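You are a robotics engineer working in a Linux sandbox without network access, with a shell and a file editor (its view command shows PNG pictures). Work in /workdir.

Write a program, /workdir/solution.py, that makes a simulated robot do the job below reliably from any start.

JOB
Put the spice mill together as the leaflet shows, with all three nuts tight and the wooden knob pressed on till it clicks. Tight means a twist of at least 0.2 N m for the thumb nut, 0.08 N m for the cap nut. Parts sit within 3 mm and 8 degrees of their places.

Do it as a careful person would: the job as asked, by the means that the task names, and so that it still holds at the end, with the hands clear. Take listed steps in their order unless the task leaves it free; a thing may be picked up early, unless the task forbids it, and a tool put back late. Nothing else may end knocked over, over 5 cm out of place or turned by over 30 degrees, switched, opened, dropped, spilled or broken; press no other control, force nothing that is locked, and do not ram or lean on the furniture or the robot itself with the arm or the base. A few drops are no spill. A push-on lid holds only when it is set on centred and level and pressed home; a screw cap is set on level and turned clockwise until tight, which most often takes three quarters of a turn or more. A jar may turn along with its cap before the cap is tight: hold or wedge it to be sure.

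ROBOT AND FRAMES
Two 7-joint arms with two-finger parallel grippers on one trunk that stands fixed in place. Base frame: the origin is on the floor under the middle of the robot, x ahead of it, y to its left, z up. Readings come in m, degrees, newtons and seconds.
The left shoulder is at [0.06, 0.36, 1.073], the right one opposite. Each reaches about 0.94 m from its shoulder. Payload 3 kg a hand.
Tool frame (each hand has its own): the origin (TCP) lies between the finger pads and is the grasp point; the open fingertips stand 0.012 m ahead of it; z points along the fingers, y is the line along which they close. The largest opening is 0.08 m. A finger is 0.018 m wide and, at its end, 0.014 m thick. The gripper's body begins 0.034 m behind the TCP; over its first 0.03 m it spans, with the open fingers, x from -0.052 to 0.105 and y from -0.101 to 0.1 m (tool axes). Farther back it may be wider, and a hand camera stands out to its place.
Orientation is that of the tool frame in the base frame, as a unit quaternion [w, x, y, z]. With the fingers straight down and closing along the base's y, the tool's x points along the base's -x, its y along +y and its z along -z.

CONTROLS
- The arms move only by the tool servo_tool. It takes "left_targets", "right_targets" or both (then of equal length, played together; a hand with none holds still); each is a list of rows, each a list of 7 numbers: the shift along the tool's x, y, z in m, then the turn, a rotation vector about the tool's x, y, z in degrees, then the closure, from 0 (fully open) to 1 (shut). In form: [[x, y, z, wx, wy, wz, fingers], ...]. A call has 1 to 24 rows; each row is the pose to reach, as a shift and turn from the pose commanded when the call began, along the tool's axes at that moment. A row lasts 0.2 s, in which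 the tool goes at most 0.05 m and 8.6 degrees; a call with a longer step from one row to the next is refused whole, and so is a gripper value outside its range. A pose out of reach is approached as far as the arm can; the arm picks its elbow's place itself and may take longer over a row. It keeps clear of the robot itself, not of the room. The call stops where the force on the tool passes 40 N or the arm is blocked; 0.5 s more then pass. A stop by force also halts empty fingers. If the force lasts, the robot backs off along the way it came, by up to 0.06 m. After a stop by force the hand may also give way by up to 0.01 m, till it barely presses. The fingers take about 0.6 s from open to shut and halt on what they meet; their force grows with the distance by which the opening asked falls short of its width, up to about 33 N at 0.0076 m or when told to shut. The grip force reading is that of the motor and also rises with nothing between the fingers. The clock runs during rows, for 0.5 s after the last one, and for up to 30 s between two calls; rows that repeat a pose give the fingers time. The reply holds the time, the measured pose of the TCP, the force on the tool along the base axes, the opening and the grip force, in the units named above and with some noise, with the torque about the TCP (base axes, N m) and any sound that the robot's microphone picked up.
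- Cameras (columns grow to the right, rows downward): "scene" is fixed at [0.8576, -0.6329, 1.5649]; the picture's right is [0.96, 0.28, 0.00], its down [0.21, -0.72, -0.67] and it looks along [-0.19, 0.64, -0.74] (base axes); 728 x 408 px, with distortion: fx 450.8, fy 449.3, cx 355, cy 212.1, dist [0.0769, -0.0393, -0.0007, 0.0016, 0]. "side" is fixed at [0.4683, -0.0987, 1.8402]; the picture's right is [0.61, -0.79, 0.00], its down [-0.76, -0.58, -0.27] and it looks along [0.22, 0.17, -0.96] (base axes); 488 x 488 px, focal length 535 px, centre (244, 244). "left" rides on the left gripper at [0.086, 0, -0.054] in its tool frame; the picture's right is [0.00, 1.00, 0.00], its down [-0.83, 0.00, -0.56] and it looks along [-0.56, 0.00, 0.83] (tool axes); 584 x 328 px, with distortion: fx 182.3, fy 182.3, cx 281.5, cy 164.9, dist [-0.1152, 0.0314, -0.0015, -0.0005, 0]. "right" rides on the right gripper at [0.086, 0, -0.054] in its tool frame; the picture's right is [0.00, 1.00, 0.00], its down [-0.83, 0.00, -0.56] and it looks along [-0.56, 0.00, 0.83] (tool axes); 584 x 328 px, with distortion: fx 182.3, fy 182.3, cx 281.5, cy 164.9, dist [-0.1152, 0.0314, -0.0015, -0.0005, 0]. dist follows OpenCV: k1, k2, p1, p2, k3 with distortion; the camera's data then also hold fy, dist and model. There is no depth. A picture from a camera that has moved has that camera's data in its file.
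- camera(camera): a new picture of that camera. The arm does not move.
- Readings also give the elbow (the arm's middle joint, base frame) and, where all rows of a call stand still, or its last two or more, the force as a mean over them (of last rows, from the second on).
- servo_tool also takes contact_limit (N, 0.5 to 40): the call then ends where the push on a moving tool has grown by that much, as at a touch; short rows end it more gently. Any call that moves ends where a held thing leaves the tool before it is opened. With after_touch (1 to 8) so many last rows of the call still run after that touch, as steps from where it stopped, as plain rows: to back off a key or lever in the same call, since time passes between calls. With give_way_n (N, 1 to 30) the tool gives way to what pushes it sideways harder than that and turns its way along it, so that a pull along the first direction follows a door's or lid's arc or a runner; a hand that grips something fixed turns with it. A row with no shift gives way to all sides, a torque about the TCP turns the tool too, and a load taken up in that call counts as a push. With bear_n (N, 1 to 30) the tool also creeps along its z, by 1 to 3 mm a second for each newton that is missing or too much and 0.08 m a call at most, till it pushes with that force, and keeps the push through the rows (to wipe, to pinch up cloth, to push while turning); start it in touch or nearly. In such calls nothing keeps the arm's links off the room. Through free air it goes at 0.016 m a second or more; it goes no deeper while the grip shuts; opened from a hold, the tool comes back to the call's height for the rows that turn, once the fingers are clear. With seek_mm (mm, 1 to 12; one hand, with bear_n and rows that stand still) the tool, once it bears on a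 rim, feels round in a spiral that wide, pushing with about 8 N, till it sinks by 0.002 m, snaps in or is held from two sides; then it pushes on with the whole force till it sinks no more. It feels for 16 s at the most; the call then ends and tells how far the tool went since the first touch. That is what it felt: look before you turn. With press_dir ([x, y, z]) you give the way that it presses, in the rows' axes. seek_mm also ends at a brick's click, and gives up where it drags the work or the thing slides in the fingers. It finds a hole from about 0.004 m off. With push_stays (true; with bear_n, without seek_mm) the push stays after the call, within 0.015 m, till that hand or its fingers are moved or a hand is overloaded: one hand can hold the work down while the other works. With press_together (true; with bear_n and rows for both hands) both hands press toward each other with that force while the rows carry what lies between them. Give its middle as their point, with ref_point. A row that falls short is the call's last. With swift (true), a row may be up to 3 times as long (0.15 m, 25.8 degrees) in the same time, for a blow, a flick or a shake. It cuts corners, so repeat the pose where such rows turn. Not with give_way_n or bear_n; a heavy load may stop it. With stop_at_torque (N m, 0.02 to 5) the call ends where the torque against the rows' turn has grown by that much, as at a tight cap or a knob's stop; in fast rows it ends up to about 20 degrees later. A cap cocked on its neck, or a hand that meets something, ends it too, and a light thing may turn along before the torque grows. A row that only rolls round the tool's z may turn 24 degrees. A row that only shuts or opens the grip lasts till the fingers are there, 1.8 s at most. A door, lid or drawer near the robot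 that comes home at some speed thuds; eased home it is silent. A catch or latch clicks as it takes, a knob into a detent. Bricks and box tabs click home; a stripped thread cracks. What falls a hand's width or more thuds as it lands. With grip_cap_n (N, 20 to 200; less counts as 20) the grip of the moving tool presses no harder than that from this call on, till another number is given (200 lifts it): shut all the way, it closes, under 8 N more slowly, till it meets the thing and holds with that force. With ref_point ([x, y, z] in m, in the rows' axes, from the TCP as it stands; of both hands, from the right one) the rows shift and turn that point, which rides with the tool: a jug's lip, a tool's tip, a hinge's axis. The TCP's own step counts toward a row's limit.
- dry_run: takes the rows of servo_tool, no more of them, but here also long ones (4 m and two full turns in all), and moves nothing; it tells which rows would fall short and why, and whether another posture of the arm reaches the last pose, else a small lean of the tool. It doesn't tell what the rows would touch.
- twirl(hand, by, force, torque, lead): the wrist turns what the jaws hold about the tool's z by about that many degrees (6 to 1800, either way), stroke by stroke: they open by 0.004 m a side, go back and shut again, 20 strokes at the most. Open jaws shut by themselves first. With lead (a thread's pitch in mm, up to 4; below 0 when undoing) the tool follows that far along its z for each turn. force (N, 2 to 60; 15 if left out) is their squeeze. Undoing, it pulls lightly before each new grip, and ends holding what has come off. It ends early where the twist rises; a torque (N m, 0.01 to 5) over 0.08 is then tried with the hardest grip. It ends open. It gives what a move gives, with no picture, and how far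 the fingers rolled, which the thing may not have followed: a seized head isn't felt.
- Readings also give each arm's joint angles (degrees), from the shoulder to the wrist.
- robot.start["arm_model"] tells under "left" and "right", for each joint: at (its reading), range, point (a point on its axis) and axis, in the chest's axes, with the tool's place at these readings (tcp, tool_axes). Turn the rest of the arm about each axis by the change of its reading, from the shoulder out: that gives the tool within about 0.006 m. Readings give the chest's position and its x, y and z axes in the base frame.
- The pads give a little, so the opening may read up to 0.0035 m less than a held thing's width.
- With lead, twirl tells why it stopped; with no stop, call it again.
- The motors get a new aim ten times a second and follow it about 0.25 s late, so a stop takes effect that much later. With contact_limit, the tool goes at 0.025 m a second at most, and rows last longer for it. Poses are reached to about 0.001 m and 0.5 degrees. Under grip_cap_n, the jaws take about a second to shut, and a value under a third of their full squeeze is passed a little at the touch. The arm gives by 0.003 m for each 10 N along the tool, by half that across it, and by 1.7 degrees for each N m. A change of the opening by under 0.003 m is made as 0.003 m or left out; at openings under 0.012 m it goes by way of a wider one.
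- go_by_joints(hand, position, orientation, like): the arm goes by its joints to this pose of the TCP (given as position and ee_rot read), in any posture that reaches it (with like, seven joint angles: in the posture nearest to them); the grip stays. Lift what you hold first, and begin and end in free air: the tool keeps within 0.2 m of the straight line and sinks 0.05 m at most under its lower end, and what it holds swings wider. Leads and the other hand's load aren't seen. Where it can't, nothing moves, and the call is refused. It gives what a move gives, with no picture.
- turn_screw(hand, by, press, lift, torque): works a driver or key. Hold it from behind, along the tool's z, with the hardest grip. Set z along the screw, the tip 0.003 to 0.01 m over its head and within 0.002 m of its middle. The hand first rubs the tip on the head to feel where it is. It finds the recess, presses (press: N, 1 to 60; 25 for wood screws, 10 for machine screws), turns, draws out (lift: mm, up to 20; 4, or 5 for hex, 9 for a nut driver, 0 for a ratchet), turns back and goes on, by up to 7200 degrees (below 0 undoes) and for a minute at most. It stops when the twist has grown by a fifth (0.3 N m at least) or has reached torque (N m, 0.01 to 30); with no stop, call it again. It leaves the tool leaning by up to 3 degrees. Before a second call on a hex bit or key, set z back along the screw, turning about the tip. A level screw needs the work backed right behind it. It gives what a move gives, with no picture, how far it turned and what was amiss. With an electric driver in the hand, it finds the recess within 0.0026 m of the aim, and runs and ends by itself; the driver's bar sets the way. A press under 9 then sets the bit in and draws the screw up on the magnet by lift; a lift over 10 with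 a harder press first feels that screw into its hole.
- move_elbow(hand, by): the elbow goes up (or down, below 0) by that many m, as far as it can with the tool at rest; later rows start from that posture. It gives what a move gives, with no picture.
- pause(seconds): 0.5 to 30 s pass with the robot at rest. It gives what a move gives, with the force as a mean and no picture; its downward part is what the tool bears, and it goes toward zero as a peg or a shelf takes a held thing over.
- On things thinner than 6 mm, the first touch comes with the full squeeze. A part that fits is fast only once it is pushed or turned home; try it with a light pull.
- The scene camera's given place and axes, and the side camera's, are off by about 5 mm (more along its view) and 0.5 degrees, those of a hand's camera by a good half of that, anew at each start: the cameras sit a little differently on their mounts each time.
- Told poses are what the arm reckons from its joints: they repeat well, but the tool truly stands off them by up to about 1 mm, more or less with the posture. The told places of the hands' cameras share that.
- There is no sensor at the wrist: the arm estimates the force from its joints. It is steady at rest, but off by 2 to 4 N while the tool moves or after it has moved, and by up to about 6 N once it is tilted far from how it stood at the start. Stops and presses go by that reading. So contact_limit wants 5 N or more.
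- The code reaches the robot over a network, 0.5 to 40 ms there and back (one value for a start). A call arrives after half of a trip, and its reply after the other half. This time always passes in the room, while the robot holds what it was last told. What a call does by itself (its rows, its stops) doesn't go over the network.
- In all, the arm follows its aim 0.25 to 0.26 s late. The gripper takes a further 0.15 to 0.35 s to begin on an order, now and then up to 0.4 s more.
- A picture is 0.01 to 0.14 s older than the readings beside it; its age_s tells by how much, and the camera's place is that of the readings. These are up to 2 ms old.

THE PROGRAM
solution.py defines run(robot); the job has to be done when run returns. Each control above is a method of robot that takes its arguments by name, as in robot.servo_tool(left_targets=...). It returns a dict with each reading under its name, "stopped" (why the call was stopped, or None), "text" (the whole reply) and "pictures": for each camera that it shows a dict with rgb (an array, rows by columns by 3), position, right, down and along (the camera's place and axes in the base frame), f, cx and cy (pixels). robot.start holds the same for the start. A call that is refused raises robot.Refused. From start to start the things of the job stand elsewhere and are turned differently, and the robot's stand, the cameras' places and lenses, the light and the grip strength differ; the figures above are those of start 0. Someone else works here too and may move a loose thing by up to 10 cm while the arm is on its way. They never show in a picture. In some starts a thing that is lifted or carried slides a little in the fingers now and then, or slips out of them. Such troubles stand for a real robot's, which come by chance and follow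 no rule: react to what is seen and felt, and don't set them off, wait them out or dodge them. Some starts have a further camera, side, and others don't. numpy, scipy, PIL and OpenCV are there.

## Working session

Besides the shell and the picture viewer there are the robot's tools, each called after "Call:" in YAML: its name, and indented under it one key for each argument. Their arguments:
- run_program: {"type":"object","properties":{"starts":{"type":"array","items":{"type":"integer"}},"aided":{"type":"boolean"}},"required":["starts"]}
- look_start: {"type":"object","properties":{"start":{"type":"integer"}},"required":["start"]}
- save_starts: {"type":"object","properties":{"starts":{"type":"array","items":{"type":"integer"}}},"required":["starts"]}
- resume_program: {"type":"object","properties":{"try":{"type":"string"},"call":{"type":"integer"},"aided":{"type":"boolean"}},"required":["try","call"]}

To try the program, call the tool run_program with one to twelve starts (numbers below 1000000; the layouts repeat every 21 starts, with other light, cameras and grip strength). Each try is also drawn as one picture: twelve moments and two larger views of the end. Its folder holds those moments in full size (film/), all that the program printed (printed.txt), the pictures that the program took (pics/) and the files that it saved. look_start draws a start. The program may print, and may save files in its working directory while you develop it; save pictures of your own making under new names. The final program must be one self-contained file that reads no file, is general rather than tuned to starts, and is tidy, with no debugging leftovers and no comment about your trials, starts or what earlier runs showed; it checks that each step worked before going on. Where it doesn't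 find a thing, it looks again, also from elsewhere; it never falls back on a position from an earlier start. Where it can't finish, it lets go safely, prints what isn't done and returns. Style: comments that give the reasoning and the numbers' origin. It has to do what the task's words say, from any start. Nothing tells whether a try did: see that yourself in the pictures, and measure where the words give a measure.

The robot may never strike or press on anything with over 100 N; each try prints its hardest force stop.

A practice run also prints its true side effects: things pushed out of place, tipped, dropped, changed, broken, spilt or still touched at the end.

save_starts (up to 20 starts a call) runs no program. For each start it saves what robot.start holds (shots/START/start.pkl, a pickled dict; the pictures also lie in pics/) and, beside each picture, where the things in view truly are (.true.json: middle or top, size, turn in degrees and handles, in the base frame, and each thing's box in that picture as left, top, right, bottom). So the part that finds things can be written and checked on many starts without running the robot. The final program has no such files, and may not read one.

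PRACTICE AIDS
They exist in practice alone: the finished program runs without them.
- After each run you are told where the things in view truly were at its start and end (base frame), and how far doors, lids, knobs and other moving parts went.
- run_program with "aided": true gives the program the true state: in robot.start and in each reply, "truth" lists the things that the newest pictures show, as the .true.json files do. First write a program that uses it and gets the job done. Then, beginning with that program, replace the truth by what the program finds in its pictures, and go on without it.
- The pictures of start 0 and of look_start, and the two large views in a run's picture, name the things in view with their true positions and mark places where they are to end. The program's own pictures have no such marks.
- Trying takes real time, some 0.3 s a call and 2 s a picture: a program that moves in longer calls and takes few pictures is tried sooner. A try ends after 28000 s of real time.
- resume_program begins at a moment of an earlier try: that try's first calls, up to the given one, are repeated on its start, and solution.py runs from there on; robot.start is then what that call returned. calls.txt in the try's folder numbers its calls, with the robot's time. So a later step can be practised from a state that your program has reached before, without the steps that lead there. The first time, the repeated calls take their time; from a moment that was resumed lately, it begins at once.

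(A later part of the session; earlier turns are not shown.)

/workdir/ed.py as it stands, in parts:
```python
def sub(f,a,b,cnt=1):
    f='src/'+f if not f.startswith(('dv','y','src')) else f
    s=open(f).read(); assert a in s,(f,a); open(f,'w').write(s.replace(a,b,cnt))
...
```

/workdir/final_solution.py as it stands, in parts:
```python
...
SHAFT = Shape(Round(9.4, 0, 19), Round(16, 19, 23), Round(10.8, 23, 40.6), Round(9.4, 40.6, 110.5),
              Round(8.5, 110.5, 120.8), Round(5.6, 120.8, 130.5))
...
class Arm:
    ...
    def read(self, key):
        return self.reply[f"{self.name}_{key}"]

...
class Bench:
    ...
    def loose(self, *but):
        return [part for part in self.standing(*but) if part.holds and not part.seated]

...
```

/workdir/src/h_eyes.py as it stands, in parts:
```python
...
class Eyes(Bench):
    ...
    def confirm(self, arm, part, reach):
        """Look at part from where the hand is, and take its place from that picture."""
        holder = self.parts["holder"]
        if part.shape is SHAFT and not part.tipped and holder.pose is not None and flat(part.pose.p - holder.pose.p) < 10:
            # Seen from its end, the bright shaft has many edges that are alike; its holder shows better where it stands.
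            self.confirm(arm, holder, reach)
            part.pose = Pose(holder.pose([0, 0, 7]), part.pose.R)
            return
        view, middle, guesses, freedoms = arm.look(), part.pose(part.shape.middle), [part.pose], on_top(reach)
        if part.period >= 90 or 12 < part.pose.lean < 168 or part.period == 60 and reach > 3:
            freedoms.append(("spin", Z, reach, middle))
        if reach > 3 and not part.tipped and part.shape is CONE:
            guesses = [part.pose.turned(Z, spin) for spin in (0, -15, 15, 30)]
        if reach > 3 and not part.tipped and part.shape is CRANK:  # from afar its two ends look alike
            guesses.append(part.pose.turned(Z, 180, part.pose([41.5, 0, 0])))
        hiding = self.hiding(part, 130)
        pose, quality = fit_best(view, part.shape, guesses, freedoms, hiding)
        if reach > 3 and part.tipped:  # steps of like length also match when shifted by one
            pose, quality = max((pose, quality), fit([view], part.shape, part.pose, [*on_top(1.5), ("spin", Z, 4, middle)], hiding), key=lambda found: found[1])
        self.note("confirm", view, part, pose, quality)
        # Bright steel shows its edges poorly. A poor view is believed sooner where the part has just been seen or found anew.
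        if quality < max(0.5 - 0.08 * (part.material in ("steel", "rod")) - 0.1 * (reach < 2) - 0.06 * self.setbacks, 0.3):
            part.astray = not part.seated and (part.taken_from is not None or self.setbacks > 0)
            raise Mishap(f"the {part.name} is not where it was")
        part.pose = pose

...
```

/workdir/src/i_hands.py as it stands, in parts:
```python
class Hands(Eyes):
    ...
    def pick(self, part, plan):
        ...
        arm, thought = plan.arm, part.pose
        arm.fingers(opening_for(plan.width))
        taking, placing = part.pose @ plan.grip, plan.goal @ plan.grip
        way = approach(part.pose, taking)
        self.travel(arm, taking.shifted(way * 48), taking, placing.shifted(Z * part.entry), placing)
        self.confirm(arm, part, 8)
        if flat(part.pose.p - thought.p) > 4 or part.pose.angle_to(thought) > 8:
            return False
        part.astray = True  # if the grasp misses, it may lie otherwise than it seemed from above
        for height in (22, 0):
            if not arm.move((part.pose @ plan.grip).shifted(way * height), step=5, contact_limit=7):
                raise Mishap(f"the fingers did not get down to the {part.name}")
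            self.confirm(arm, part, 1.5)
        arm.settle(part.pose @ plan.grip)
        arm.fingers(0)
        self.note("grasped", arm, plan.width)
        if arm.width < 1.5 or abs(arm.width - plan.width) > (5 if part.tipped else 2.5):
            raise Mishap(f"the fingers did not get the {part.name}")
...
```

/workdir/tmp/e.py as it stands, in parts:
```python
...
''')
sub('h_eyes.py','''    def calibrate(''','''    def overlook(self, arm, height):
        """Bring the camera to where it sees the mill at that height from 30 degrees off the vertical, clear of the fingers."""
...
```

Call:
resume_program:
  try: "060_start1061"
  call: 458
  aided: true

```text
start 1061: the program ran to its end; ended at 1232 s after 474 calls; force stops 0; side effects: none; picture: runs/061_start1061/film.png
truly, at the start (base frame, m): mill case middle [0.795, 0.034, 0.82], turned -101.0 degrees; spice drawer middle [0.677, 0.175, 0.761], turned -91.0 degrees; mill shaft middle [0.856, 0.184, 0.813], turned -81.0 degrees; cone burr middle [0.648, 0.342, 0.752], turned -113.0 degrees; ring burr middle [0.771, 0.251, 0.75], turned -78.0 degrees; brass hopper middle [0.899, 0.317, 0.761], turned -88.0 degrees; iron bridge middle [0.837, -0.158, 0.745], turned -109.0 degrees; bronze bush middle [0.711, -0.089, 0.75], turned -93.0 degrees; spacer ring middle [0.666, -0.156, 0.746], turned -117.0 degrees; crank arm middle [0.628, -0.062, 0.753], turned -111.0 degrees; thumb nut middle [0.764, -0.213, 0.748], turned -101.0 degrees; thumb nut middle [0.845, -0.332, 0.748], turned -89.0 degrees; cap nut middle [0.763, -0.284, 0.751], turned -60.0 degrees; wooden knob middle [0.677, -0.229, 0.757], turned -95.0 degrees; shaft holder middle [0.856, 0.184, 0.753], turned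 -81.0 degrees
truly, at the end (base frame, m): mill case middle [0.774, 0.039, 0.82], turned -104.0 degrees; spice drawer middle [0.751, 0.045, 0.775], turned -104.0 degrees; mill shaft middle [0.774, 0.039, 0.866], turned -98.0 degrees; cone burr middle [0.774, 0.039, 0.836], turned 142.0 degrees; brass hopper middle [0.774, 0.039, 0.858], turned -99.0 degrees; iron bridge middle [0.774, 0.039, 0.885], turned -104.0 degrees; bronze bush middle [0.774, 0.039, 0.89], turned -80.0 degrees; spacer ring middle [0.624, -0.13, 0.746], turned -118.0 degrees; crank arm middle [0.735, -0.126, 0.753], turned -111.0 degrees; thumb nut middle [0.771, -0.217, 0.748], turned -102.0 degrees; thumb nut middle [0.845, -0.332, 0.748], turned -89.0 degrees; cap nut middle [0.763, -0.284, 0.751], turned -60.0 degrees; wooden knob middle [0.677, -0.229, 0.757], turned -95.0 degrees; star knob middle [0.67, 0.695, 0.751], turned -90.0 degrees
mishaps 3
```

View /workdir/runs/060_start1063/film.png

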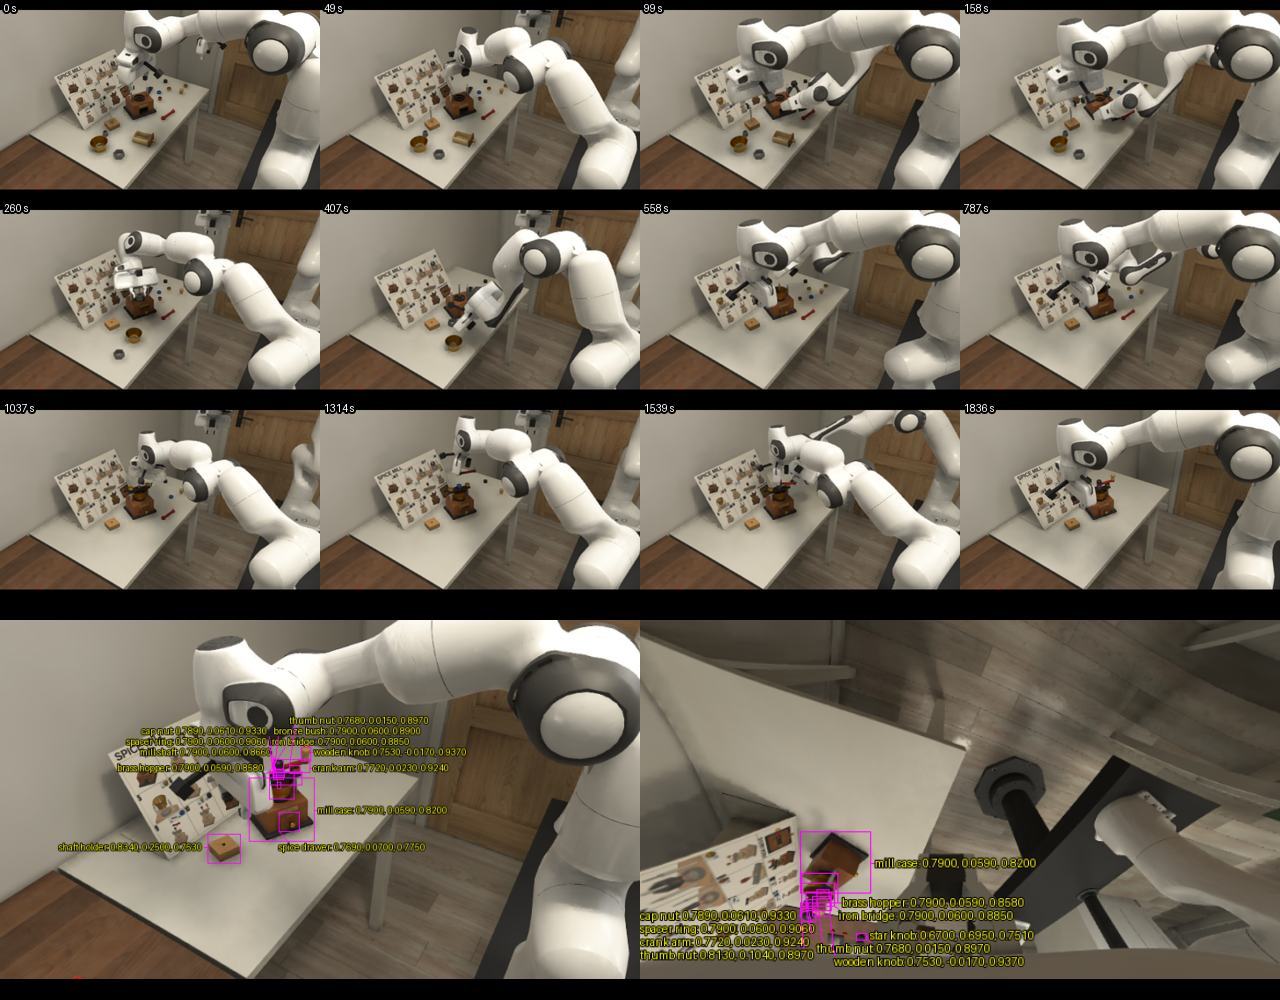

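```bash
cd /workdir && grep -v "  found [^b]\|found bridge" runs/061_start1061/log.txt | cut -c1-230; sed -n 985,1005p lib.py
```

```text
#1 survey t=675 cpu=1 {'bridge': (774, 38, 880, 180), 'bush': (683, -23, 736, 87)}
mount left [ 1.1  -0.65 -5.26] [ 0.51 -0.04  0.04] [774.7  39.3 740. ] yaw -103.7 lean 0.0 0.61
mount right [ 1.41 -0.15 -6.62] [-0.25  0.31  0.09] [773.9  39.3 740. ] yaw -103.6 lean 0.0 0.6
  found bush 0.61 [683.1 -22.2 740. ] yaw 0.0 lean 0.0[err 0.8 0d tilt 87]
#13 survey t=754 cpu=12 {'bridge': (774, 38, 880, 180), 'bush': (683, -23, 736, 87)}
  found bush 0.61 [683.1 -22.4 740. ] yaw 0.0 lean 0.0[err 0.6 0d tilt 87]
bush as seen [683.1 -22.4 740. ] yaw 0.0 lean 0.0
plan bush at [665. -25. 740.] yaw 0.0 lean 0.0: right cost 3.7 tilt 35->35 wind -10->-14 goal [774.9  40.  880. ] yaw -3.8 lean 0.0 t=754
  #24 confirm bush moved [ 6.3 -0.2] 0.0 lean 0 q 0.36
MISHAP Mishap('the bush is not where it was') ['t=768 p=[664.  -25.2 815.1] F=[ 0.7 -1.8  0.4] Mz=0.07 w=40.0 g=0.2  ']
setback: the bush is not where it was
#26 survey t=802 cpu=19 {'bridge': (774, 38, 880, 180), 'bush': (683, -23, 736, 87)}
  found bush 0.26 [670.1 -22.2 740. ] yaw 0.0 lean 0.0[err 13.0 0d tilt 87]
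  found bush 0.62 [682.  -22.8 740. ] yaw 0.0 lean 0.0[err 1.0 0d tilt 87]
plan bush at [682.  -22.8 740. ] yaw 0.0 lean 0.0: left cost 4.6 tilt 45->45 wind 0->6 goal [774.1  39.5 880. ] yaw 6.0 lean 0.0 t=802
  #38 confirm bush moved [-0.4  1. ] 0.0 lean 0 q 0.36
MISHAP Mishap('the bush is not where it was') ['t=816 p=[682.  -22.8 814.5] F=[-2.   0.9  4.3] Mz=-0.08 w=40.0 g=0.1  ']
setback: the bush is not where it was
  unwind t=840 p=[ 610.2  430.7 1089.1] F=[-0.8 -0.8  2.4] Mz=-0.10 w=79.9 g=0.0   [78.8, 13.0, -90.5, 115.1, 14.3, 65.5, -128.0] False [78.8, 13.0, -90.5, 115.1, 14.3, 65.5, -128.0]
  unwound t=846 p=[ 675.4  359.8 1069.4] F=[-2.2  1.7  2.1] Mz=-0.17 w=79.9 g=0.0   [3.4, 3.1, -3.5, 121.6, 0.5, 35.4, -180.4]
#42 survey t=856 cpu=26 {'bridge': (774, 38, 880, 180), 'bush': (683, -23, 736, 87)}
  found bush 0.65 [683.2 -21.9 740. ] yaw 0.0 lean 0.0[err 1.1 0d tilt 87]
  #52 examined bush 0.77 [691.1 -28.5 751.9] yaw 148.1 lean 90.0[err [-0.4 -0.2 -0.1] tilt 87]
  found bush 0.50 [691.1 -28.5 751.9] yaw 148.1 lean 90.0[err 9.8 0d tilt 87]
plan bush at [691.1 -28.5 751.9] yaw 148.1 lean 90.0: None
plan bush at [691.1 -28.5 751.9] yaw 148.1 lean 90.0: None
plan crank at [643.1 -22.2 740. ] yaw -110.7 lean 0.0: right cost 1.9 tilt 35->35 wind -51->-51 goal [749.6 -86.4 740. ] yaw -110.7 lean 0.0 t=872
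  #57 confirm crank moved [-0.1  0.1] -0.0 lean 0 q 0.89
  #58 confirm crank moved [0.  0.3] -0.2 lean 0 q 0.84
  #59 confirm crank moved [-0.4 -0.3] 0.2 lean 0 q 0.69
  grasped t=900 p=[ 612.6 -101.6  766.4] F=[0.2 1.  1.2] Mz=0.04 w=5.1 g=28.4   5.9
plan bush at [691.1 -28.5 751.9] yaw 148.1 lean 90.0: None
plan bush at [691.1 -28.5 751.9] yaw 148.1 lean 90.0: left cost 39.2 tilt 35->24 wind 58->60 goal [656.  -56.3 751.9] yaw -120.0 lean 90.0 t=912
  #63 confirm bush moved [ 0.6 -0.9] -2.2 lean 90 q 0.94
  #64 confirm bush moved [-0.2  0. ] -0.2 lean 90 q 0.90
  #65 confirm bush moved [ 0.3 -0. ] 0.3 lean 90 q 0.78
  grasped t=936 p=[682.4 -25.8 756.6] F=[0.  1.6 4.9] Mz=-0.24 w=20.0 g=28.2   20
  #67 examined bush 0.77 [654.6 -57.6 751.9] yaw 150.6 lean 90.0[err [ 0.9  0.3 -0.1] tilt 87]
plan bush at [654.6 -57.6 751.9] yaw 150.6 lean 90.0: None
plan bush at [654.6 -57.6 751.9] yaw 150.6 lean 90.0: right cost 10.0 tilt 50->30 wind -29->-90 goal [ 810.  -142.2  741.3] yaw 90.0 lean 10.0 t=955
  #70 confirm bush moved [-0.3  0.1] -0.0 lean 90 q 0.88
  #71 confirm bush moved [ 0.3 -0.2] 0.6 lean 90 q 0.79
  #72 confirm bush moved [0.3 0.1] 1.4 lean 90 q 0.83
  grasped t=980 p=[638.5 -49.7 756. ] F=[1.3 1.1 0.6] Mz=-0.12 w=22.7 g=28.2   23.4
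  !! right <genexpr><play<<genexpr><move<follow<go t=986 p=[638.2 -49.3 901.3] F=[ 2.3  0.4 -1.9] Mz=-0.20 w=0.0 g=21.0  the held thing left the tool; the commanded pose  {'heard': 'thud, thud'} [11.6, 30.4, 26.7, 112.2, -87.7, 53
MISHAP Mishap('the right arm was held up on its way, or lost its load') ["t=986 p=[638.2 -49.3 901.3] F=[ 2.3  0.4 -1.9] Mz=-0.20 w=0.0 g=21.0  the held thing left the tool; the commanded pose  {'heard': 'thud, thud'}"]
    truth bush [649. -88. 742.] tilt 166 | in case [153.5 -90.6   2. ] 142
setback: the right arm was held up on its way, or lost its load
#75 survey t=1021 cpu=62 {'bridge': (774, 39, 880, 180), 'bush': (655, -91, 740, 180)}
  unwind t=1036 p=[ 620.  -162.6  805.4] F=[ 1.3 -1.1 -0.7] Mz=-0.02 w=79.9 g=0.1   [-19.9, 40.5, 32.5, 115.2, -140.9, 8.5, -65.4] False [-19.9, 40.5, 32.5, 115.2, -140.9, 8.5, -65.4]
  unwound t=1043 p=[ 564.  -100.4 1070.3] F=[ 1.8 -0.3 -1. ] Mz=-0.01 w=79.9 g=0.1   [27.5, -7.0, -1.6, 142.6, -12.0, 6.4, -166.9]
  unwind t=1046 p=[ 563.1 -101.   803.8] F=[ 2.2  0.4 -0.3] Mz=-0.01 w=79.9 g=0.1   [1.7, 32.5, 20.7, 120.3, -148.2, 10.5, -41.8] False [1.7, 32.5, 20.7, 120.3, -148.2, 10.5, -41.8]
  unwound t=1050 p=[ 666.6  -93.8 1070.2] F=[-1.  -0.8 -2.4] Mz=-0.03 w=79.9 g=0.1   [25.3, 7.9, -1.4, 123.9, 2.8, 10.5, -182.7]
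  #88 examined bush 0.80 [655.2 -90.3 760. ] yaw 180.0 lean 180.0[err [0.2 0.7 0. ] tilt 180]
  found bush 0.47 [655.2 -90.3 760. ] yaw 180.0 lean 180.0[err 0.7 0d tilt 180]
plan bush at [655.2 -90.3 760. ] yaw 180.0 lean 180.0: None
plan bush at [655.2 -90.3 760. ] yaw 180.0 lean 180.0: right cost 44.1 tilt 50->30 wind -30->-30 goal [ 655.8 -191.2  755.2] yaw -136.7 lean 100.0 t=1053
  unwind t=1066 p=[668.5 -93.  803.9] F=[0.5 0.4 0.1] Mz=0.03 w=40.0 g=0.1   [23.1, 41.9, 0.2, 120.5, -1.5, -20.6, -179.3] False [23.1, 41.9, 0.2, 120.5, -1.5, -20.6, -179.3]
  unwound t=1072 p=[ 620.6  -69.9 1070.2] F=[ 1.2 -0.9 -3.4] Mz=-0.03 w=40.0 g=0.2   [42.3, 8.2, -6.6, 116.7, -62.2, 50.7, -74.2]
  #94 confirm bush moved [0.5 0.3] 0.0 lean 180 q 0.80
  #95 confirm bush moved [-0.1 -0.2] 0.0 lean 180 q 0.78
  #96 confirm bush moved [-0.2  0. ] 0.0 lean 180 q 0.73
  grasped t=1082 p=[652.9 -88.5 755.3] F=[ 1.6 -1.3 -1.1] Mz=-0.01 w=23.0 g=28.0   23.4
  unwind t=1100 p=[ 598.5 -249.6  804.4] F=[ 0.3 -0.2 -2.6] Mz=0.03 w=79.7 g=0.1   [-29.2, 35.4, 33.8, 122.7, -153.6, 10.4, -51.2] False [-29.2, 35.4, 33.8, 122.7, -153.6, 10.4, -51.2]
  unwound t=1107 p=[ 551.3 -181.7 1070.1] F=[2.1 0.3 1.8] Mz=-0.03 w=79.7 g=0.0   [16.9, -14.5, 2.1, 150.7, -7.6, 5.8, -170.2]
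  unwind t=1111 p=[ 550.7 -182.1  803.3] F=[0.4 0.4 0.7] Mz=-0.04 w=79.7 g=0.0   [-20.7, 30.7, 34.2, 130.3, -148.3, 17.3, -46.3] False [-20.7, 30.7, 34.2, 130.3, -148.3, 17.3, -46.3]
  unwound t=1115 p=[ 654.  -187.1 1069.7] F=[ 2.  -1.5 -0.5] Mz=0.08 w=79.7 g=0.0   [18.0, 1.2, -1.6, 133.0, 1.5, 8.0, -181.9]
  #102 examined bush 0.82 [ 660.5 -197.1  747.3] yaw 148.9 lean 68.0[err [ 0.6 -0.3  0. ] tilt 68]
plan bush at [ 660.5 -197.1  747.3] yaw 148.9 lean 68.0: None
plan bush at [ 660.5 -197.1  747.3] yaw 148.9 lean 68.0: left cost 3.9 tilt 23->45 wind 149->-1 goal [630. -50. 740.] yaw -1.1 lean 0.0 t=1118
  #105 confirm bush moved [-0.8  0.2] -0.0 lean 68 q 0.92
  #106 confirm bush moved [1.5 0.2] 0.5 lean 68 q 0.95
  #107 confirm bush moved [ 1.5 -1.1] -1.2 lean 68 q 0.92
  grasped t=1144 p=[ 641.8 -185.   757.4] F=[-1.7  0.7  3.4] Mz=-0.12 w=22.7 g=27.5   23.4
  unwind t=1164 p=[549.2 -54.3 804.3] F=[0.6 0.  2.1] Mz=-0.19 w=79.9 g=0.1   [35.4, 39.8, 0.2, 102.3, -143.8, 0.4, -36.4] False [35.4, 39.8, 0.2, 102.3, -143.8, 0.4, -36.4]
  unwound t=1172 p=[ 575.5   26.6 1070. ] F=[-0.6  0.2  2.6] Mz=-0.09 w=79.9 g=0.1   [29.7, 0.5, 4.2, 133.9, 10.2, 7.5, -191.6]
  #111 examined bush 0.86 [629.4 -50.3 741.1] yaw 0.0 lean 0.0[err [0.4 0.7 1.1] tilt 0]
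plan bush at [629.4 -50.3 741.1] yaw 0.0 lean 0.0: right cost 3.7 tilt 35->35 wind -10->-14 goal [774.3  39.6 880. ] yaw -3.8 lean 0.0 t=1176
  unwind t=1185 p=[ 609.9 -431.2 1089.3] F=[ 2.3  0.  -2.3] Mz=0.22 w=39.7 g=0.1   [78.9, 11.6, -90.2, 115.1, 13.1, 65.4, -127.0] False [78.9, 11.6, -90.2, 115.1, 13.1, 65.4, -127.0]
  unwound t=1193 p=[ 629.5  -50.2 1069.7] F=[ 3.  -1.5  0. ] Mz=-0.01 w=39.7 g=0.0   [32.9, 7.6, -1.8, 117.3, -41.2, 34.4, -108.5]
  #115 confirm bush moved [-0.4  0.6] 0.0 lean 0 q 0.91
  #116 confirm bush moved [ 0.2 -1.1] 0.0 lean 0 q 0.85
  #117 confirm bush moved [0.2 0. ] 0.0 lean 0 q 0.78
  grasped t=1201 p=[629.1 -50.9 767.7] F=[ 3.6 -0.6 -0.8] Mz=-0.09 w=23.0 g=27.8   23.4
  #119 sight bush moved [0.2 0.1 0. ] 0.0 q 0.86 | slid [-0.6  0.3 -2.4] q 0.86 w=23.0
  case [-0.27 -0.57  0.  ] -0.03 0.98
  insert t=1216 p=[774.   38.9 908. ] F=[4.8 0.8 6.9] Mz=-0.17 w=23.0 g=27.6   bush 1.39 [0. 0. 0.] 0
  case [-0.    0.88  0.  ] 0.21 0.81
  #123 inspect bush high 1.1 lean 0 q 0.96
DONE mount the bush t=1222
    truth bush [774.  39. 880.] tilt 0 | in case [  0.   0. 140.] 24
        shape = self.part.shape
        middle, skin = pose(shape.middle), pose(shape.skin[::7])
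        hiding = [(other, place) for other, place in self.hiding if flat(place.p - middle) < 200]
        worth = [view.shows(skin, hiding).mean() * view.worth(middle) for view in self.views]
        chosen = [i for i in np.argsort(worth)[-3:] if worth[i] > 0.3 * max(worth)]
        views, spins = [self.views[i] for i in chosen], self.part.period > 10 or 1 < pose.lean < 179
        # Steel is the colour of a shadow, which draws the guess aside.
        pose, quality = fit(views, shape, pose, on_top(8 if self.part.material == "steel" else 4) + [("spin", Z, 8, middle)] * spins, hiding)
        if propped:
            along = pose.R @ self.part.lengthwise
            side = unit(np.cross(Z, along))
            pose, quality = fit(views, shape, pose, [("slide", along, 8), ("slide", side, 0), ("slide", Z, 5), *[("spin", Z, 0, middle)] * spins,
                                                     *[("spin", side, 4, middle)] * self.part.long], hiding)
        if self.part.astray:
            skin = pose(shape.skin)
            free = min([skin[:, 2].min() - TABLE, *(other.depth(place.inverse()(skin)).min() for other, place in hiding)])
            quality -= 0.06 * propped + 0.2 * (free > 3) + max(-free - 2, 0) / 20
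        inside, outside = np.zeros(3), np.zeros(3)
        for i in chosen:
            mask = self.views[i].silhouette(shape, pose)
            inside += self.layers[i][mask > 0].sum(0)
```

```bash
cd /workdir && cat > e_.py <<'E'
from ed import *
sub('h_eyes.py','''            part.astray = not part.seated and (part.taken_from is not None or self.setbacks > 0)
''','''            part.astray = part in self.loose() and (part.taken_from is not None or self.setbacks > 0)
''')
sub('i_hands.py','''        part.astray = True  # if the grasp misses, it may lie otherwise than it seemed from above
''','''        part.astray = part.shape is not SHAFT  # from above, a squat part on its side can pass for upright; a miss calls for a closer look
''')
E
python3 e_.py && ./mk.sh && python3 final.py && cp final_solution.py solution.py && cp -r src src_062 && diff runs/060_start1053/solution.py solution.py; python3 -c "import ast;ast.parse(open('solution.py').read())"
```

```text
unused in outlines {'eye', 'step'}
attrs never read set() 2140 lines, longest 160
1356c1356
<             part.astray = not part.seated and part.taken_from is not None
---
>             part.astray = part in self.loose() and (part.taken_from is not None or self.setbacks > 0)
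1565a1566
>         part.astray = part.shape is not SHAFT  # from above, a squat part on its side can pass for upright; a miss calls for a closer look
```

Call:
run_program:
  starts: [1064,1065,1066,1067,1068,1069,1070,1071,1072,1073,1074]

```text
start 1064: the program ran to its end; ended at 1577 s after 779 calls; force stops 0; side effects: none; picture: runs/062_start1064/film.png
truly, at the start (base frame, m): mill case middle [0.737, 0.049, 0.82], turned -94.0 degrees; spice drawer middle [0.649, 0.275, 0.761], turned -75.0 degrees; mill shaft middle [0.784, 0.215, 0.813], turned -117.0 degrees; cone burr middle [0.771, 0.29, 0.752], turned -62.0 degrees; ring burr middle [0.699, 0.356, 0.75], turned -88.0 degrees; brass hopper middle [0.901, 0.356, 0.761], turned -54.0 degrees; iron bridge middle [0.844, -0.168, 0.745], turned -91.0 degrees; bronze bush middle [0.649, -0.062, 0.75], turned -101.0 degrees; spacer ring middle [0.781, -0.177, 0.746], turned -73.0 degrees; crank arm middle [0.671, -0.155, 0.753], turned -86.0 degrees; thumb nut middle [0.798, -0.233, 0.748], turned -93.0 degrees; thumb nut middle [0.811, -0.324, 0.748], turned -107.0 degrees; cap nut middle [0.932, -0.226, 0.751], turned -60.0 degrees; wooden knob middle [0.741, -0.301, 0.757], turned -78.0 degrees; shaft holder middle [0.784, 0.215, 0.753], turned -117.0 degrees
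truly, at the end (base frame, m): mill case middle [0.737, 0.05, 0.82], turned -94.0 degrees; spice drawer middle [0.713, 0.051, 0.775], turned -94.0 degrees; mill shaft middle [0.738, 0.049, 0.866], turned -154.0 degrees; cone burr middle [0.737, 0.05, 0.836], turned 26.0 degrees; ring burr middle [0.737, 0.05, 0.834], turned -154.0 degrees; brass hopper middle [0.737, 0.049, 0.858], turned -75.0 degrees; iron bridge middle [0.737, 0.049, 0.885], turned -93.0 degrees; bronze bush middle [0.738, 0.048, 0.89], turned -109.0 degrees; spacer ring middle [0.738, 0.048, 0.906], turned -62.0 degrees; crank arm middle [0.735, 0.007, 0.924], turned -94.0 degrees; thumb nut middle [0.734, 0.0, 0.897], turned -93.0 degrees; thumb nut middle [0.74, 0.099, 0.897], turned -96.0 degrees; cap nut middle [0.738, 0.048, 0.933], turned -82.0 degrees; wooden knob middle [0.732, -0.037, 0.936], turned -62.0 degrees; star knob middle [0.67, 0.695, 0.751], turned -90.0 degrees; shaft holder middle [0.784, 0.215, 0.753], turned -117.0 degrees
setback: the drawer is not where it was
setback: the fingers did not get down to the hopper
the spice mill is put together

start 1065: the program ran to its end; ended at 1801 s after 966 calls; force stops 0; side effects: none; picture: runs/062_start1065/film.png
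truly, at the start (base frame, m): mill case middle [0.779, 0.08, 0.82], turned -55.0 degrees; spice drawer middle [0.62, 0.243, 0.761], turned -86.0 degrees; mill shaft middle [0.841, 0.246, 0.813], turned -104.0 degrees; cone burr middle [0.751, 0.344, 0.752], turned -90.0 degrees; ring burr middle [0.682, 0.351, 0.75], turned -86.0 degrees; brass hopper middle [0.924, 0.368, 0.761], turned -78.0 degrees; iron bridge middle [0.817, -0.114, 0.745], turned -96.0 degrees; bronze bush middle [0.763, -0.107, 0.75], turned -67.0 degrees; spacer ring middle [0.682, -0.069, 0.746], turned -56.0 degrees; crank arm middle [0.585, -0.013, 0.753], turned -86.0 degrees; thumb nut middle [0.751, -0.245, 0.748], turned -104.0 degrees; thumb nut middle [0.751, -0.331, 0.748], turned -93.0 degrees; cap nut middle [0.802, -0.219, 0.751], turned -55.0 degrees; wooden knob middle [0.601, -0.118, 0.757], turned -97.0 degrees
truly, at the end (base frame, m): mill case middle [0.762, 0.089, 0.82], turned -50.0 degrees; spice drawer middle [0.744, 0.074, 0.775], turned -50.0 degrees; mill shaft middle [0.763, 0.09, 0.866], turned -51.0 degrees; cone burr middle [0.763, 0.09, 0.836], turned -46.0 degrees; ring burr middle [0.763, 0.089, 0.834], turned -110.0 degrees; brass hopper middle [0.763, 0.09, 0.858], turned -89.0 degrees; iron bridge middle [0.763, 0.089, 0.885], turned -50.0 degrees; bronze bush middle [0.763, 0.09, 0.89], turned 3.0 degrees; spacer ring middle [0.763, 0.09, 0.906], turned -11.0 degrees; crank arm middle [0.789, 0.058, 0.924], turned -51.0 degrees; thumb nut middle [0.73, 0.127, 0.897], turned -121.0 degrees; thumb nut middle [0.794, 0.051, 0.897], turned -43.0 degrees; cap nut middle [0.763, 0.09, 0.933], turned 46.0 degrees; wooden knob middle [0.817, 0.024, 0.937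], turned -74.0 degrees; star knob middle [0.67, 0.695, 0.751], turned -90.0 degrees; shaft holder middle [0.842, 0.246, 0.753], turned -104.0 degrees
setback: the cone was lost, or the arm fell short
setback: the bush was held up or lost
the spice mill is put together

start 1066: the program ran to its end; ended at 1560 s after 990 calls; force stops 0; side effects: none; picture: runs/062_start1066/film.png
truly, at the start (base frame, m): mill case middle [0.79, 0.061, 0.82], turned -60.0 degrees; spice drawer middle [0.703, 0.255, 0.761], turned -120.0 degrees; mill shaft middle [0.849, 0.224, 0.813], turned -89.0 degrees; cone burr middle [0.759, 0.364, 0.752], turned -101.0 degrees; ring burr middle [0.682, 0.372, 0.75], turned -124.0 degrees; brass hopper middle [0.86, 0.39, 0.761], turned -82.0 degrees; iron bridge middle [0.848, -0.149, 0.745], turned -83.0 degrees; bronze bush middle [0.679, -0.092, 0.75], turned -62.0 degrees; spacer ring middle [0.714, -0.151, 0.746], turned -99.0 degrees; crank arm middle [0.602, -0.118, 0.753], turned -76.0 degrees; thumb nut middle [0.713, -0.269, 0.748], turned -113.0 degrees; thumb nut middle [0.781, -0.218, 0.748], turned -71.0 degrees; cap nut middle [0.896, -0.272, 0.751], turned -60.0 degrees; wooden knob middle [0.659, -0.159, 0.757], turned -102.0 degrees; shaft holder middle [0.849, 0.224, 0.753], turned -89.0 degrees
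truly, at the end (base frame, m): mill case middle [0.752, 0.074, 0.82], turned -60.0 degrees; spice drawer middle [0.732, 0.061, 0.775], turned -60.0 degrees; mill shaft middle [0.752, 0.073, 0.866], turned -100.0 degrees; cone burr middle [0.752, 0.074, 0.836], turned -161.0 degrees; ring burr middle [0.752, 0.073, 0.834], turned 179.0 degrees; brass hopper middle [0.751, 0.073, 0.858], turned -123.0 degrees; iron bridge middle [0.751, 0.073, 0.885], turned 120.0 degrees; bronze bush middle [0.752, 0.074, 0.89], turned -31.0 degrees; spacer ring middle [0.752, 0.074, 0.906], turned -80.0 degrees; crank arm middle [0.744, 0.031, 0.918], turned -100.0 degrees; thumb nut middle [0.777, 0.03, 0.897], turned -45.0 degrees; thumb nut middle [0.727, 0.117, 0.897], turned -64.0 degrees; cap nut middle [0.894, 0.029, 0.754], turned 53.0 degrees; wooden knob middle [0.659, -0.159, 0.757], turned -102.0 degrees; star knob middle [0.67, 0.695, 0.751], turned -90.0 degrees
setback: the cap nut is not down on its place
setback: no hand can get at the cap nut
setback: no hand can get at the cap nut
setback: no hand can get at the cap nut
setback: no hand can get at the cap nut
setback: no hand can get at the cap nut
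setback: no hand can get at the cap nut
setback: no hand can get at the cap nut
not done: mount the cap nut; tighten the cap nut; set the knob on; press the knob home; turn the crank along the bridge

start 1067: the program ran to its end; ended at 1512 s after 703 calls; force stops 0; side effects: none; picture: runs/062_start1067/film.png
truly, at the start (base frame, m): mill case middle [0.792, 0.078, 0.82], turned -104.0 degrees; spice drawer middle [0.641, 0.258, 0.761], turned -80.0 degrees; mill shaft middle [0.829, 0.225, 0.813], turned -86.0 degrees; cone burr middle [0.787, 0.316, 0.752], turned -101.0 degrees; ring burr middle [0.753, 0.401, 0.75], turned -71.0 degrees; brass hopper middle [0.895, 0.376, 0.761], turned -109.0 degrees; iron bridge middle [0.84, -0.125, 0.745], turned -92.0 degrees; bronze bush middle [0.747, -0.098, 0.75], turned -76.0 degrees; spacer ring middle [0.725, -0.169, 0.746], turned -82.0 degrees; crank arm middle [0.623, -0.084, 0.753], turned -61.0 degrees; thumb nut middle [0.807, -0.237, 0.748], turned -79.0 degrees; thumb nut middle [0.748, -0.224, 0.748], turned -68.0 degrees; cap nut middle [0.753, -0.302, 0.751], turned -110.0 degrees; wooden knob middle [0.596, -0.185, 0.757], turned -55.0 degrees; shaft holder middle [0.829, 0.225, 0.753], turned -86.0 degrees
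truly, at the end (base frame, m): mill case middle [0.791, 0.078, 0.82], turned -105.0 degrees; spice drawer middle [0.768, 0.083, 0.775], turned -105.0 degrees; mill shaft middle [0.791, 0.078, 0.866], turned -165.0 degrees; cone burr middle [0.791, 0.078, 0.836], turned 134.0 degrees; ring burr middle [0.791, 0.078, 0.834], turned -165.0 degrees; brass hopper middle [0.791, 0.077, 0.858], turned -133.0 degrees; iron bridge middle [0.791, 0.077, 0.885], turned -104.0 degrees; bronze bush middle [0.791, 0.078, 0.89], turned -56.0 degrees; spacer ring middle [0.791, 0.078, 0.906], turned -37.0 degrees; crank arm middle [0.78, 0.037, 0.924], turned -105.0 degrees; thumb nut middle [0.804, 0.126, 0.897], turned -29.0 degrees; thumb nut middle [0.779, 0.03, 0.897], turned -63.0 degrees; cap nut middle [0.791, 0.078, 0.933], turned -107.0 degrees; wooden knob middle [0.769, -0.005, 0.937], turned -47.0 degrees; star knob middle [0.67, 0.695, 0.751], turned -90.0 degrees
setback: the thumb nut is not where it was
the spice mill is put together

start 1068: the program ran to its end; ended at 1681 s after 807 calls; force stops 0; side effects: none; picture: runs/062_start1068/film.png
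truly, at the start (base frame, m): mill case middle [0.796, 0.084, 0.82], turned -96.0 degrees; spice drawer middle [0.642, 0.16, 0.761], turned -117.0 degrees; mill shaft middle [0.815, 0.225, 0.813], turned -124.0 degrees; cone burr middle [0.799, 0.363, 0.752], turned -84.0 degrees; ring burr middle [0.723, 0.395, 0.75], turned -65.0 degrees; brass hopper middle [0.929, 0.363, 0.761], turned -74.0 degrees; iron bridge middle [0.851, -0.103, 0.745], turned -91.0 degrees; bronze bush middle [0.654, 0.055, 0.75], turned -124.0 degrees; spacer ring middle [0.769, -0.085, 0.746], turned -54.0 degrees; crank arm middle [0.601, -0.086, 0.753], turned -85.0 degrees; thumb nut middle [0.716, -0.273, 0.748], turned -69.0 degrees; thumb nut middle [0.7, -0.329, 0.748], turned -86.0 degrees; cap nut middle [0.778, -0.215, 0.751], turned -91.0 degrees; wooden knob middle [0.612, -0.209, 0.757], turned -127.0 degrees; shaft holder middle [0.815, 0.225, 0.753], turned -124.0 degrees
truly, at the end (base frame, m): mill case middle [0.787, 0.085, 0.82], turned -97.0 degrees; spice drawer middle [0.764, 0.087, 0.775], turned -97.0 degrees; mill shaft middle [0.788, 0.085, 0.866], turned -98.0 degrees; cone burr middle [0.787, 0.085, 0.836], turned -158.0 degrees; ring burr middle [0.788, 0.085, 0.834], turned -157.0 degrees; brass hopper middle [0.788, 0.085, 0.858], turned -101.0 degrees; iron bridge middle [0.788, 0.085, 0.885], turned -97.0 degrees; bronze bush middle [0.788, 0.085, 0.89], turned -114.0 degrees; spacer ring middle [0.788, 0.086, 0.906], turned -31.0 degrees; crank arm middle [0.782, 0.044, 0.924], turned -98.0 degrees; thumb nut middle [0.781, 0.035, 0.897], turned -59.0 degrees; thumb nut middle [0.794, 0.135, 0.897], turned -59.0 degrees; cap nut middle [0.788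, 0.086, 0.933], turned -46.0 degrees; wooden knob middle [0.776, 0.001, 0.937], turned -111.0 degrees; star knob middle [0.67, 0.695, 0.751], turned -90.0 degrees; shaft holder middle [0.815, 0.225, 0.753], turned -124.0 degrees
setback: the right arm was held up on its way, or lost its load
the spice mill is put together

start 1069: the program ran to its end; ended at 2198 s after 1189 calls; force stops 1, the hardest at 40 N; side effects: none; picture: runs/062_start1069/film.png
truly, at the start (base frame, m): mill case middle [0.793, 0.077, 0.82], turned -60.0 degrees; spice drawer middle [0.705, 0.232, 0.761], turned -89.0 degrees; mill shaft middle [0.83, 0.222, 0.813], turned -88.0 degrees; cone burr middle [0.793, 0.285, 0.752], turned -82.0 degrees; ring burr middle [0.691, 0.317, 0.75], turned -123.0 degrees; brass hopper middle [0.939, 0.329, 0.761], turned -64.0 degrees; iron bridge middle [0.83, -0.116, 0.745], turned -97.0 degrees; bronze bush middle [0.732, -0.053, 0.75], turned -96.0 degrees; spacer ring middle [0.762, -0.181, 0.746], turned -89.0 degrees; crank arm middle [0.643, -0.096, 0.753], turned -84.0 degrees; thumb nut middle [0.713, -0.108, 0.748], turned -84.0 degrees; thumb nut middle [0.765, -0.266, 0.748], turned -62.0 degrees; cap nut middle [0.78, -0.317, 0.751], turned -113.0 degrees; wooden knob middle [0.591, -0.236, 0.757], turned -66.0 degrees; shaft holder middle [0.83, 0.222, 0.753], turned -88.0 degrees
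truly, at the end (base frame, m): mill case middle [0.76, 0.089, 0.82], turned -60.0 degrees; spice drawer middle [0.74, 0.077, 0.775], turned -60.0 degrees; mill shaft middle [0.761, 0.09, 0.866], turned -60.0 degrees; cone burr middle [0.76, 0.09, 0.836], turned -1.0 degrees; ring burr middle [0.76, 0.089, 0.834], turned 179.0 degrees; brass hopper middle [0.761, 0.089, 0.858], turned -54.0 degrees; iron bridge middle [0.761, 0.089, 0.885], turned -60.0 degrees; bronze bush middle [0.761, 0.09, 0.89], turned 17.0 degrees; spacer ring middle [0.761, 0.09, 0.906], turned -43.0 degrees; crank arm middle [0.782, 0.053, 0.924], turned -61.0 degrees; thumb nut middle [0.785, 0.046, 0.897], turned -99.0 degrees; thumb nut middle [0.736, 0.133, 0.897], turned -32.0 degrees; cap nut middle [0.762, 0.09, 0.933], turned -20.0 degrees; wooden knob middle [0.804, 0.015, 0.937], turned -73.0 degrees; star knob middle [0.67, 0.695, 0.751], turned -90.0 degrees
setback: the drawer is not where it was
setback: the left arm was held up on its way, or lost its load
setback: the left arm was held up on its way, or lost its load
setback: the left arm was held up on its way, or lost its load
setback: the bush was held up or lost
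the spice mill is put together

start 1070: the program ran to its end; ended at 1550 s after 726 calls; force stops 0; side effects: none; picture: runs/062_start1070/film.png
truly, at the start (base frame, m): mill case middle [0.774, 0.083, 0.82], turned -100.0 degrees; spice drawer middle [0.637, 0.235, 0.761], turned -104.0 degrees; mill shaft middle [0.776, 0.254, 0.813], turned -82.0 degrees; cone burr middle [0.85, 0.28, 0.752], turned -76.0 degrees; ring burr middle [0.637, 0.381, 0.75], turned -102.0 degrees; brass hopper middle [0.938, 0.359, 0.761], turned -109.0 degrees; iron bridge middle [0.831, -0.149, 0.745], turned -70.0 degrees; bronze bush middle [0.695, -0.104, 0.75], turned -118.0 degrees; spacer ring middle [0.74, -0.167, 0.746], turned -52.0 degrees; crank arm middle [0.631, -0.001, 0.753], turned -122.0 degrees; thumb nut middle [0.71, -0.229, 0.748], turned -86.0 degrees; thumb nut middle [0.766, -0.282, 0.748], turned -99.0 degrees; cap nut middle [0.906, -0.214, 0.751], turned -59.0 degrees; wooden knob middle [0.631, -0.136, 0.757], turned -79.0 degrees; shaft holder middle [0.776, 0.254, 0.753], turned -82.0 degrees; mill leaflet middle [0.997, 0.07, 0.873], turned -88.0 degrees
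truly, at the end (base frame, m): mill case middle [0.775, 0.083, 0.82], turned -101.0 degrees; spice drawer middle [0.751, 0.087, 0.775], turned -101.0 degrees; mill shaft middle [0.775, 0.083, 0.866], turned -101.0 degrees; cone burr middle [0.775, 0.083, 0.836], turned -38.0 degrees; ring burr middle [0.775, 0.084, 0.834], turned -160.0 degrees; brass hopper middle [0.776, 0.083, 0.858], turned -129.0 degrees; iron bridge middle [0.775, 0.083, 0.885], turned -101.0 degrees; bronze bush middle [0.775, 0.083, 0.89], turned -117.0 degrees; spacer ring middle [0.775, 0.083, 0.906], turned -18.0 degrees; crank arm middle [0.767, 0.042, 0.924], turned -101.0 degrees; thumb nut middle [0.784, 0.132, 0.897], turned -48.0 degrees; thumb nut middle [0.765, 0.034, 0.897], turned -97.0 degrees; cap nut middle [0.775, 0.083, 0.933], turned -39.0 degrees; wooden knob middle [0.759, -0.001, 0.937], turned -70.0 degrees; shaft holder middle [0.776, 0.253, 0.753], turned -82.0 degrees; star knob middle [0.67, 0.695, 0.751], turned -90.0 degrees
the spice mill is put together

start 1071: the program ran to its end; ended at 1509 s after 712 calls; force stops 1, the hardest at 40 N; side effects: none; picture: runs/062_start1071/film.png
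truly, at the start (base frame, m): mill case middle [0.765, 0.087, 0.82], turned -102.0 degrees; spice drawer middle [0.656, 0.23, 0.761], turned -90.0 degrees; mill shaft middle [0.779, 0.236, 0.813], turned -80.0 degrees; cone burr middle [0.688, 0.297, 0.752], turned -55.0 degrees; ring burr middle [0.688, 0.372, 0.75], turned -98.0 degrees; brass hopper middle [0.918, 0.339, 0.761], turned -116.0 degrees; iron bridge middle [0.839, -0.101, 0.745], turned -103.0 degrees; bronze bush middle [0.666, -0.091, 0.75], turned -62.0 degrees; spacer ring middle [0.76, -0.121, 0.746], turned -114.0 degrees; crank arm middle [0.63, -0.004, 0.753], turned -90.0 degrees; thumb nut middle [0.715, -0.176, 0.748], turned -83.0 degrees; thumb nut middle [0.772, -0.304, 0.748], turned -67.0 degrees; cap nut middle [0.745, -0.24, 0.751], turned -75.0 degrees; wooden knob middle [0.597, -0.163, 0.757], turned -93.0 degrees; shaft holder middle [0.779, 0.236, 0.753], turned -80.0 degrees
truly, at the end (base frame, m): mill case middle [0.764, 0.087, 0.82], turned -102.0 degrees; spice drawer middle [0.741, 0.092, 0.775], turned -102.0 degrees; mill shaft middle [0.764, 0.088, 0.866], turned -102.0 degrees; cone burr middle [0.764, 0.088, 0.836], turned -102.0 degrees; ring burr middle [0.764, 0.088, 0.834], turned -162.0 degrees; brass hopper middle [0.765, 0.087, 0.858], turned -128.0 degrees; iron bridge middle [0.765, 0.087, 0.885], turned -102.0 degrees; bronze bush middle [0.765, 0.088, 0.89], turned -87.0 degrees; spacer ring middle [0.765, 0.088, 0.906], turned -81.0 degrees; crank arm middle [0.756, 0.048, 0.924], turned -102.0 degrees; thumb nut middle [0.754, 0.038, 0.897], turned -98.0 degrees; thumb nut middle [0.775, 0.136, 0.897], turned -22.0 degrees; cap nut middle [0.764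, 0.089, 0.933], turned -3.0 degrees; wooden knob middle [0.747, 0.005, 0.937], turned -72.0 degrees; shaft holder middle [0.779, 0.236, 0.753], turned -80.0 degrees; star knob middle [0.67, 0.695, 0.751], turned -90.0 degrees
setback: the bush is not where it was
the spice mill is put together

start 1072: the program ran to its end; ended at 1516 s after 693 calls; force stops 0; side effects: none; picture: runs/062_start1072/film.png
truly, at the start (base frame, m): mill case middle [0.764, 0.073, 0.82], turned -93.0 degrees; spice drawer middle [0.676, 0.277, 0.761], turned -107.0 degrees; mill shaft middle [0.868, 0.247, 0.813], turned -111.0 degrees; cone burr middle [0.784, 0.292, 0.752], turned -77.0 degrees; ring burr middle [0.694, 0.388, 0.75], turned -95.0 degrees; brass hopper middle [0.914, 0.366, 0.761], turned -108.0 degrees; iron bridge middle [0.817, -0.124, 0.745], turned -89.0 degrees; bronze bush middle [0.714, -0.088, 0.75], turned -99.0 degrees; spacer ring middle [0.764, -0.091, 0.746], turned -94.0 degrees; crank arm middle [0.635, 0.02, 0.753], turned -79.0 degrees; thumb nut middle [0.72, -0.203, 0.748], turned -61.0 degrees; thumb nut middle [0.871, -0.332, 0.748], turned -69.0 degrees; cap nut middle [0.794, -0.272, 0.751], turned -79.0 degrees; wooden knob middle [0.783, -0.222, 0.757], turned -109.0 degrees; shaft holder middle [0.868, 0.247, 0.753], turned -111.0 degrees
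truly, at the end (base frame, m): mill case middle [0.763, 0.073, 0.82], turned -93.0 degrees; spice drawer middle [0.74, 0.074, 0.775], turned -93.0 degrees; mill shaft middle [0.764, 0.074, 0.866], turned -94.0 degrees; cone burr middle [0.763, 0.074, 0.836], turned -94.0 degrees; ring burr middle [0.763, 0.073, 0.834], turned -152.0 degrees; brass hopper middle [0.764, 0.072, 0.858], turned -130.0 degrees; iron bridge middle [0.763, 0.074, 0.885], turned -93.0 degrees; bronze bush middle [0.764, 0.073, 0.89], turned -105.0 degrees; spacer ring middle [0.764, 0.073, 0.906], turned -135.0 degrees; crank arm middle [0.761, 0.032, 0.924], turned -94.0 degrees; thumb nut middle [0.761, 0.023, 0.897], turned -67.0 degrees; thumb nut middle [0.766, 0.123, 0.897], turned -66.0 degrees; cap nut middle [0.764, 0.074, 0.933], turned 8.0 degrees; wooden knob middle [0.758, -0.012, 0.937], turned -97.0 degrees; star knob middle [0.67, 0.695, 0.751], turned -90.0 degrees
the spice mill is put together

start 1073: the program ran to its end; ended at 1768 s after 931 calls; force stops 0; side effects: none; picture: runs/062_start1073/film.png
truly, at the start (base frame, m): mill case middle [0.784, 0.086, 0.82], turned -116.0 degrees; spice drawer middle [0.65, 0.25, 0.761], turned -97.0 degrees; mill shaft middle [0.797, 0.249, 0.813], turned -100.0 degrees; cone burr middle [0.765, 0.325, 0.752], turned -93.0 degrees; ring burr middle [0.611, 0.336, 0.75], turned -82.0 degrees; brass hopper middle [0.85, 0.395, 0.761], turned -74.0 degrees; iron bridge middle [0.836, -0.162, 0.745], turned -103.0 degrees; bronze bush middle [0.816, -0.058, 0.75], turned -84.0 degrees; spacer ring middle [0.675, -0.166, 0.746], turned -114.0 degrees; crank arm middle [0.604, -0.069, 0.753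], turned -61.0 degrees; thumb nut middle [0.711, -0.24, 0.748], turned -96.0 degrees; thumb nut middle [0.738, -0.306, 0.748], turned -114.0 degrees; cap nut middle [0.905, -0.232, 0.751], turned -96.0 degrees; wooden knob middle [0.616, -0.157, 0.757], turned -61.0 degrees; shaft holder middle [0.797, 0.249, 0.753], turned -100.0 degrees
truly, at the end (base frame, m): mill case middle [0.784, 0.085, 0.82], turned -116.0 degrees; spice drawer middle [0.763, 0.095, 0.775], turned -116.0 degrees; mill shaft middle [0.784, 0.085, 0.866], turned -116.0 degrees; cone burr middle [0.784, 0.085, 0.836], turned -115.0 degrees; ring burr middle [0.783, 0.085, 0.834], turned -176.0 degrees; brass hopper middle [0.784, 0.085, 0.858], turned -97.0 degrees; iron bridge middle [0.784, 0.085, 0.885], turned -116.0 degrees; bronze bush middle [0.784, 0.085, 0.89], turned -105.0 degrees; spacer ring middle [0.785, 0.086, 0.906], turned -65.0 degrees; crank arm middle [0.767, 0.048, 0.924], turned -116.0 degrees; thumb nut middle [0.762, 0.04, 0.897], turned -104.0 degrees; thumb nut middle [0.806, 0.13, 0.897], turned -116.0 degrees; cap nut middle [0.785, 0.086, 0.933], turned -81.0 degrees; wooden knob middle [0.748, 0.009, 0.937], turned -35.0 degrees; shaft holder middle [0.797, 0.249, 0.753], turned -100.0 degrees; star knob middle [0.67, 0.695, 0.751], turned -90.0 degrees
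setback: the right arm was held up on its way, or lost its load
setback: the left arm was held up on its way, or lost its load
setback: the second thumb nut was held up or lost
the spice mill is put together

start 1074: the program ran to its end; ended at 1504 s after 691 calls; force stops 0; side effects: none; picture: runs/062_start1074/film.png
truly, at the start (base frame, m): mill case middle [0.743, 0.07, 0.82], turned -105.0 degrees; spice drawer middle [0.69, 0.24, 0.761], turned -88.0 degrees; mill shaft middle [0.858, 0.214, 0.813], turned -84.0 degrees; cone burr middle [0.739, 0.315, 0.752], turned -69.0 degrees; ring burr middle [0.621, 0.35, 0.75], turned -125.0 degrees; brass hopper middle [0.844, 0.392, 0.761], turned -109.0 degrees; iron bridge middle [0.881, -0.144, 0.745], turned -89.0 degrees; bronze bush middle [0.831, -0.064, 0.75], turned -103.0 degrees; spacer ring middle [0.782, -0.083, 0.746], turned -78.0 degrees; crank arm middle [0.684, -0.118, 0.753], turned -74.0 degrees; thumb nut middle [0.799, -0.246, 0.748], turned -104.0 degrees; thumb nut middle [0.741, -0.211, 0.748], turned -112.0 degrees; cap nut middle [0.783, -0.297, 0.751], turned -72.0 degrees; wooden knob middle [0.606, -0.109, 0.757], turned -52.0 degrees; shaft holder middle [0.858, 0.214, 0.753], turned -84.0 degrees
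truly, at the end (base frame, m): mill case middle [0.743, 0.07, 0.82], turned -105.0 degrees; spice drawer middle [0.72, 0.077, 0.775], turned -105.0 degrees; mill shaft middle [0.744, 0.07, 0.866], turned -105.0 degrees; cone burr middle [0.744, 0.07, 0.836], turned -163.0 degrees; ring burr middle [0.743, 0.07, 0.834], turned 136.0 degrees; brass hopper middle [0.744, 0.07, 0.858], turned -133.0 degrees; iron bridge middle [0.744, 0.07, 0.885], turned -104.0 degrees; bronze bush middle [0.744, 0.069, 0.89], turned -149.0 degrees; spacer ring middle [0.744, 0.069, 0.906], turned -97.0 degrees; crank arm middle [0.733, 0.029, 0.924], turned -106.0 degrees; thumb nut middle [0.73, 0.022, 0.897], turned -102.0 degrees; thumb nut middle [0.756, 0.119, 0.897], turned -70.0 degrees; cap nut middle [0.744, 0.069, 0.933], turned -44.0 degrees; wooden knob middle [0.721, -0.013, 0.937], turned -49.0 degrees; star knob middle [0.67, 0.695, 0.751], turned -90.0 degrees
the spice mill is put together
```

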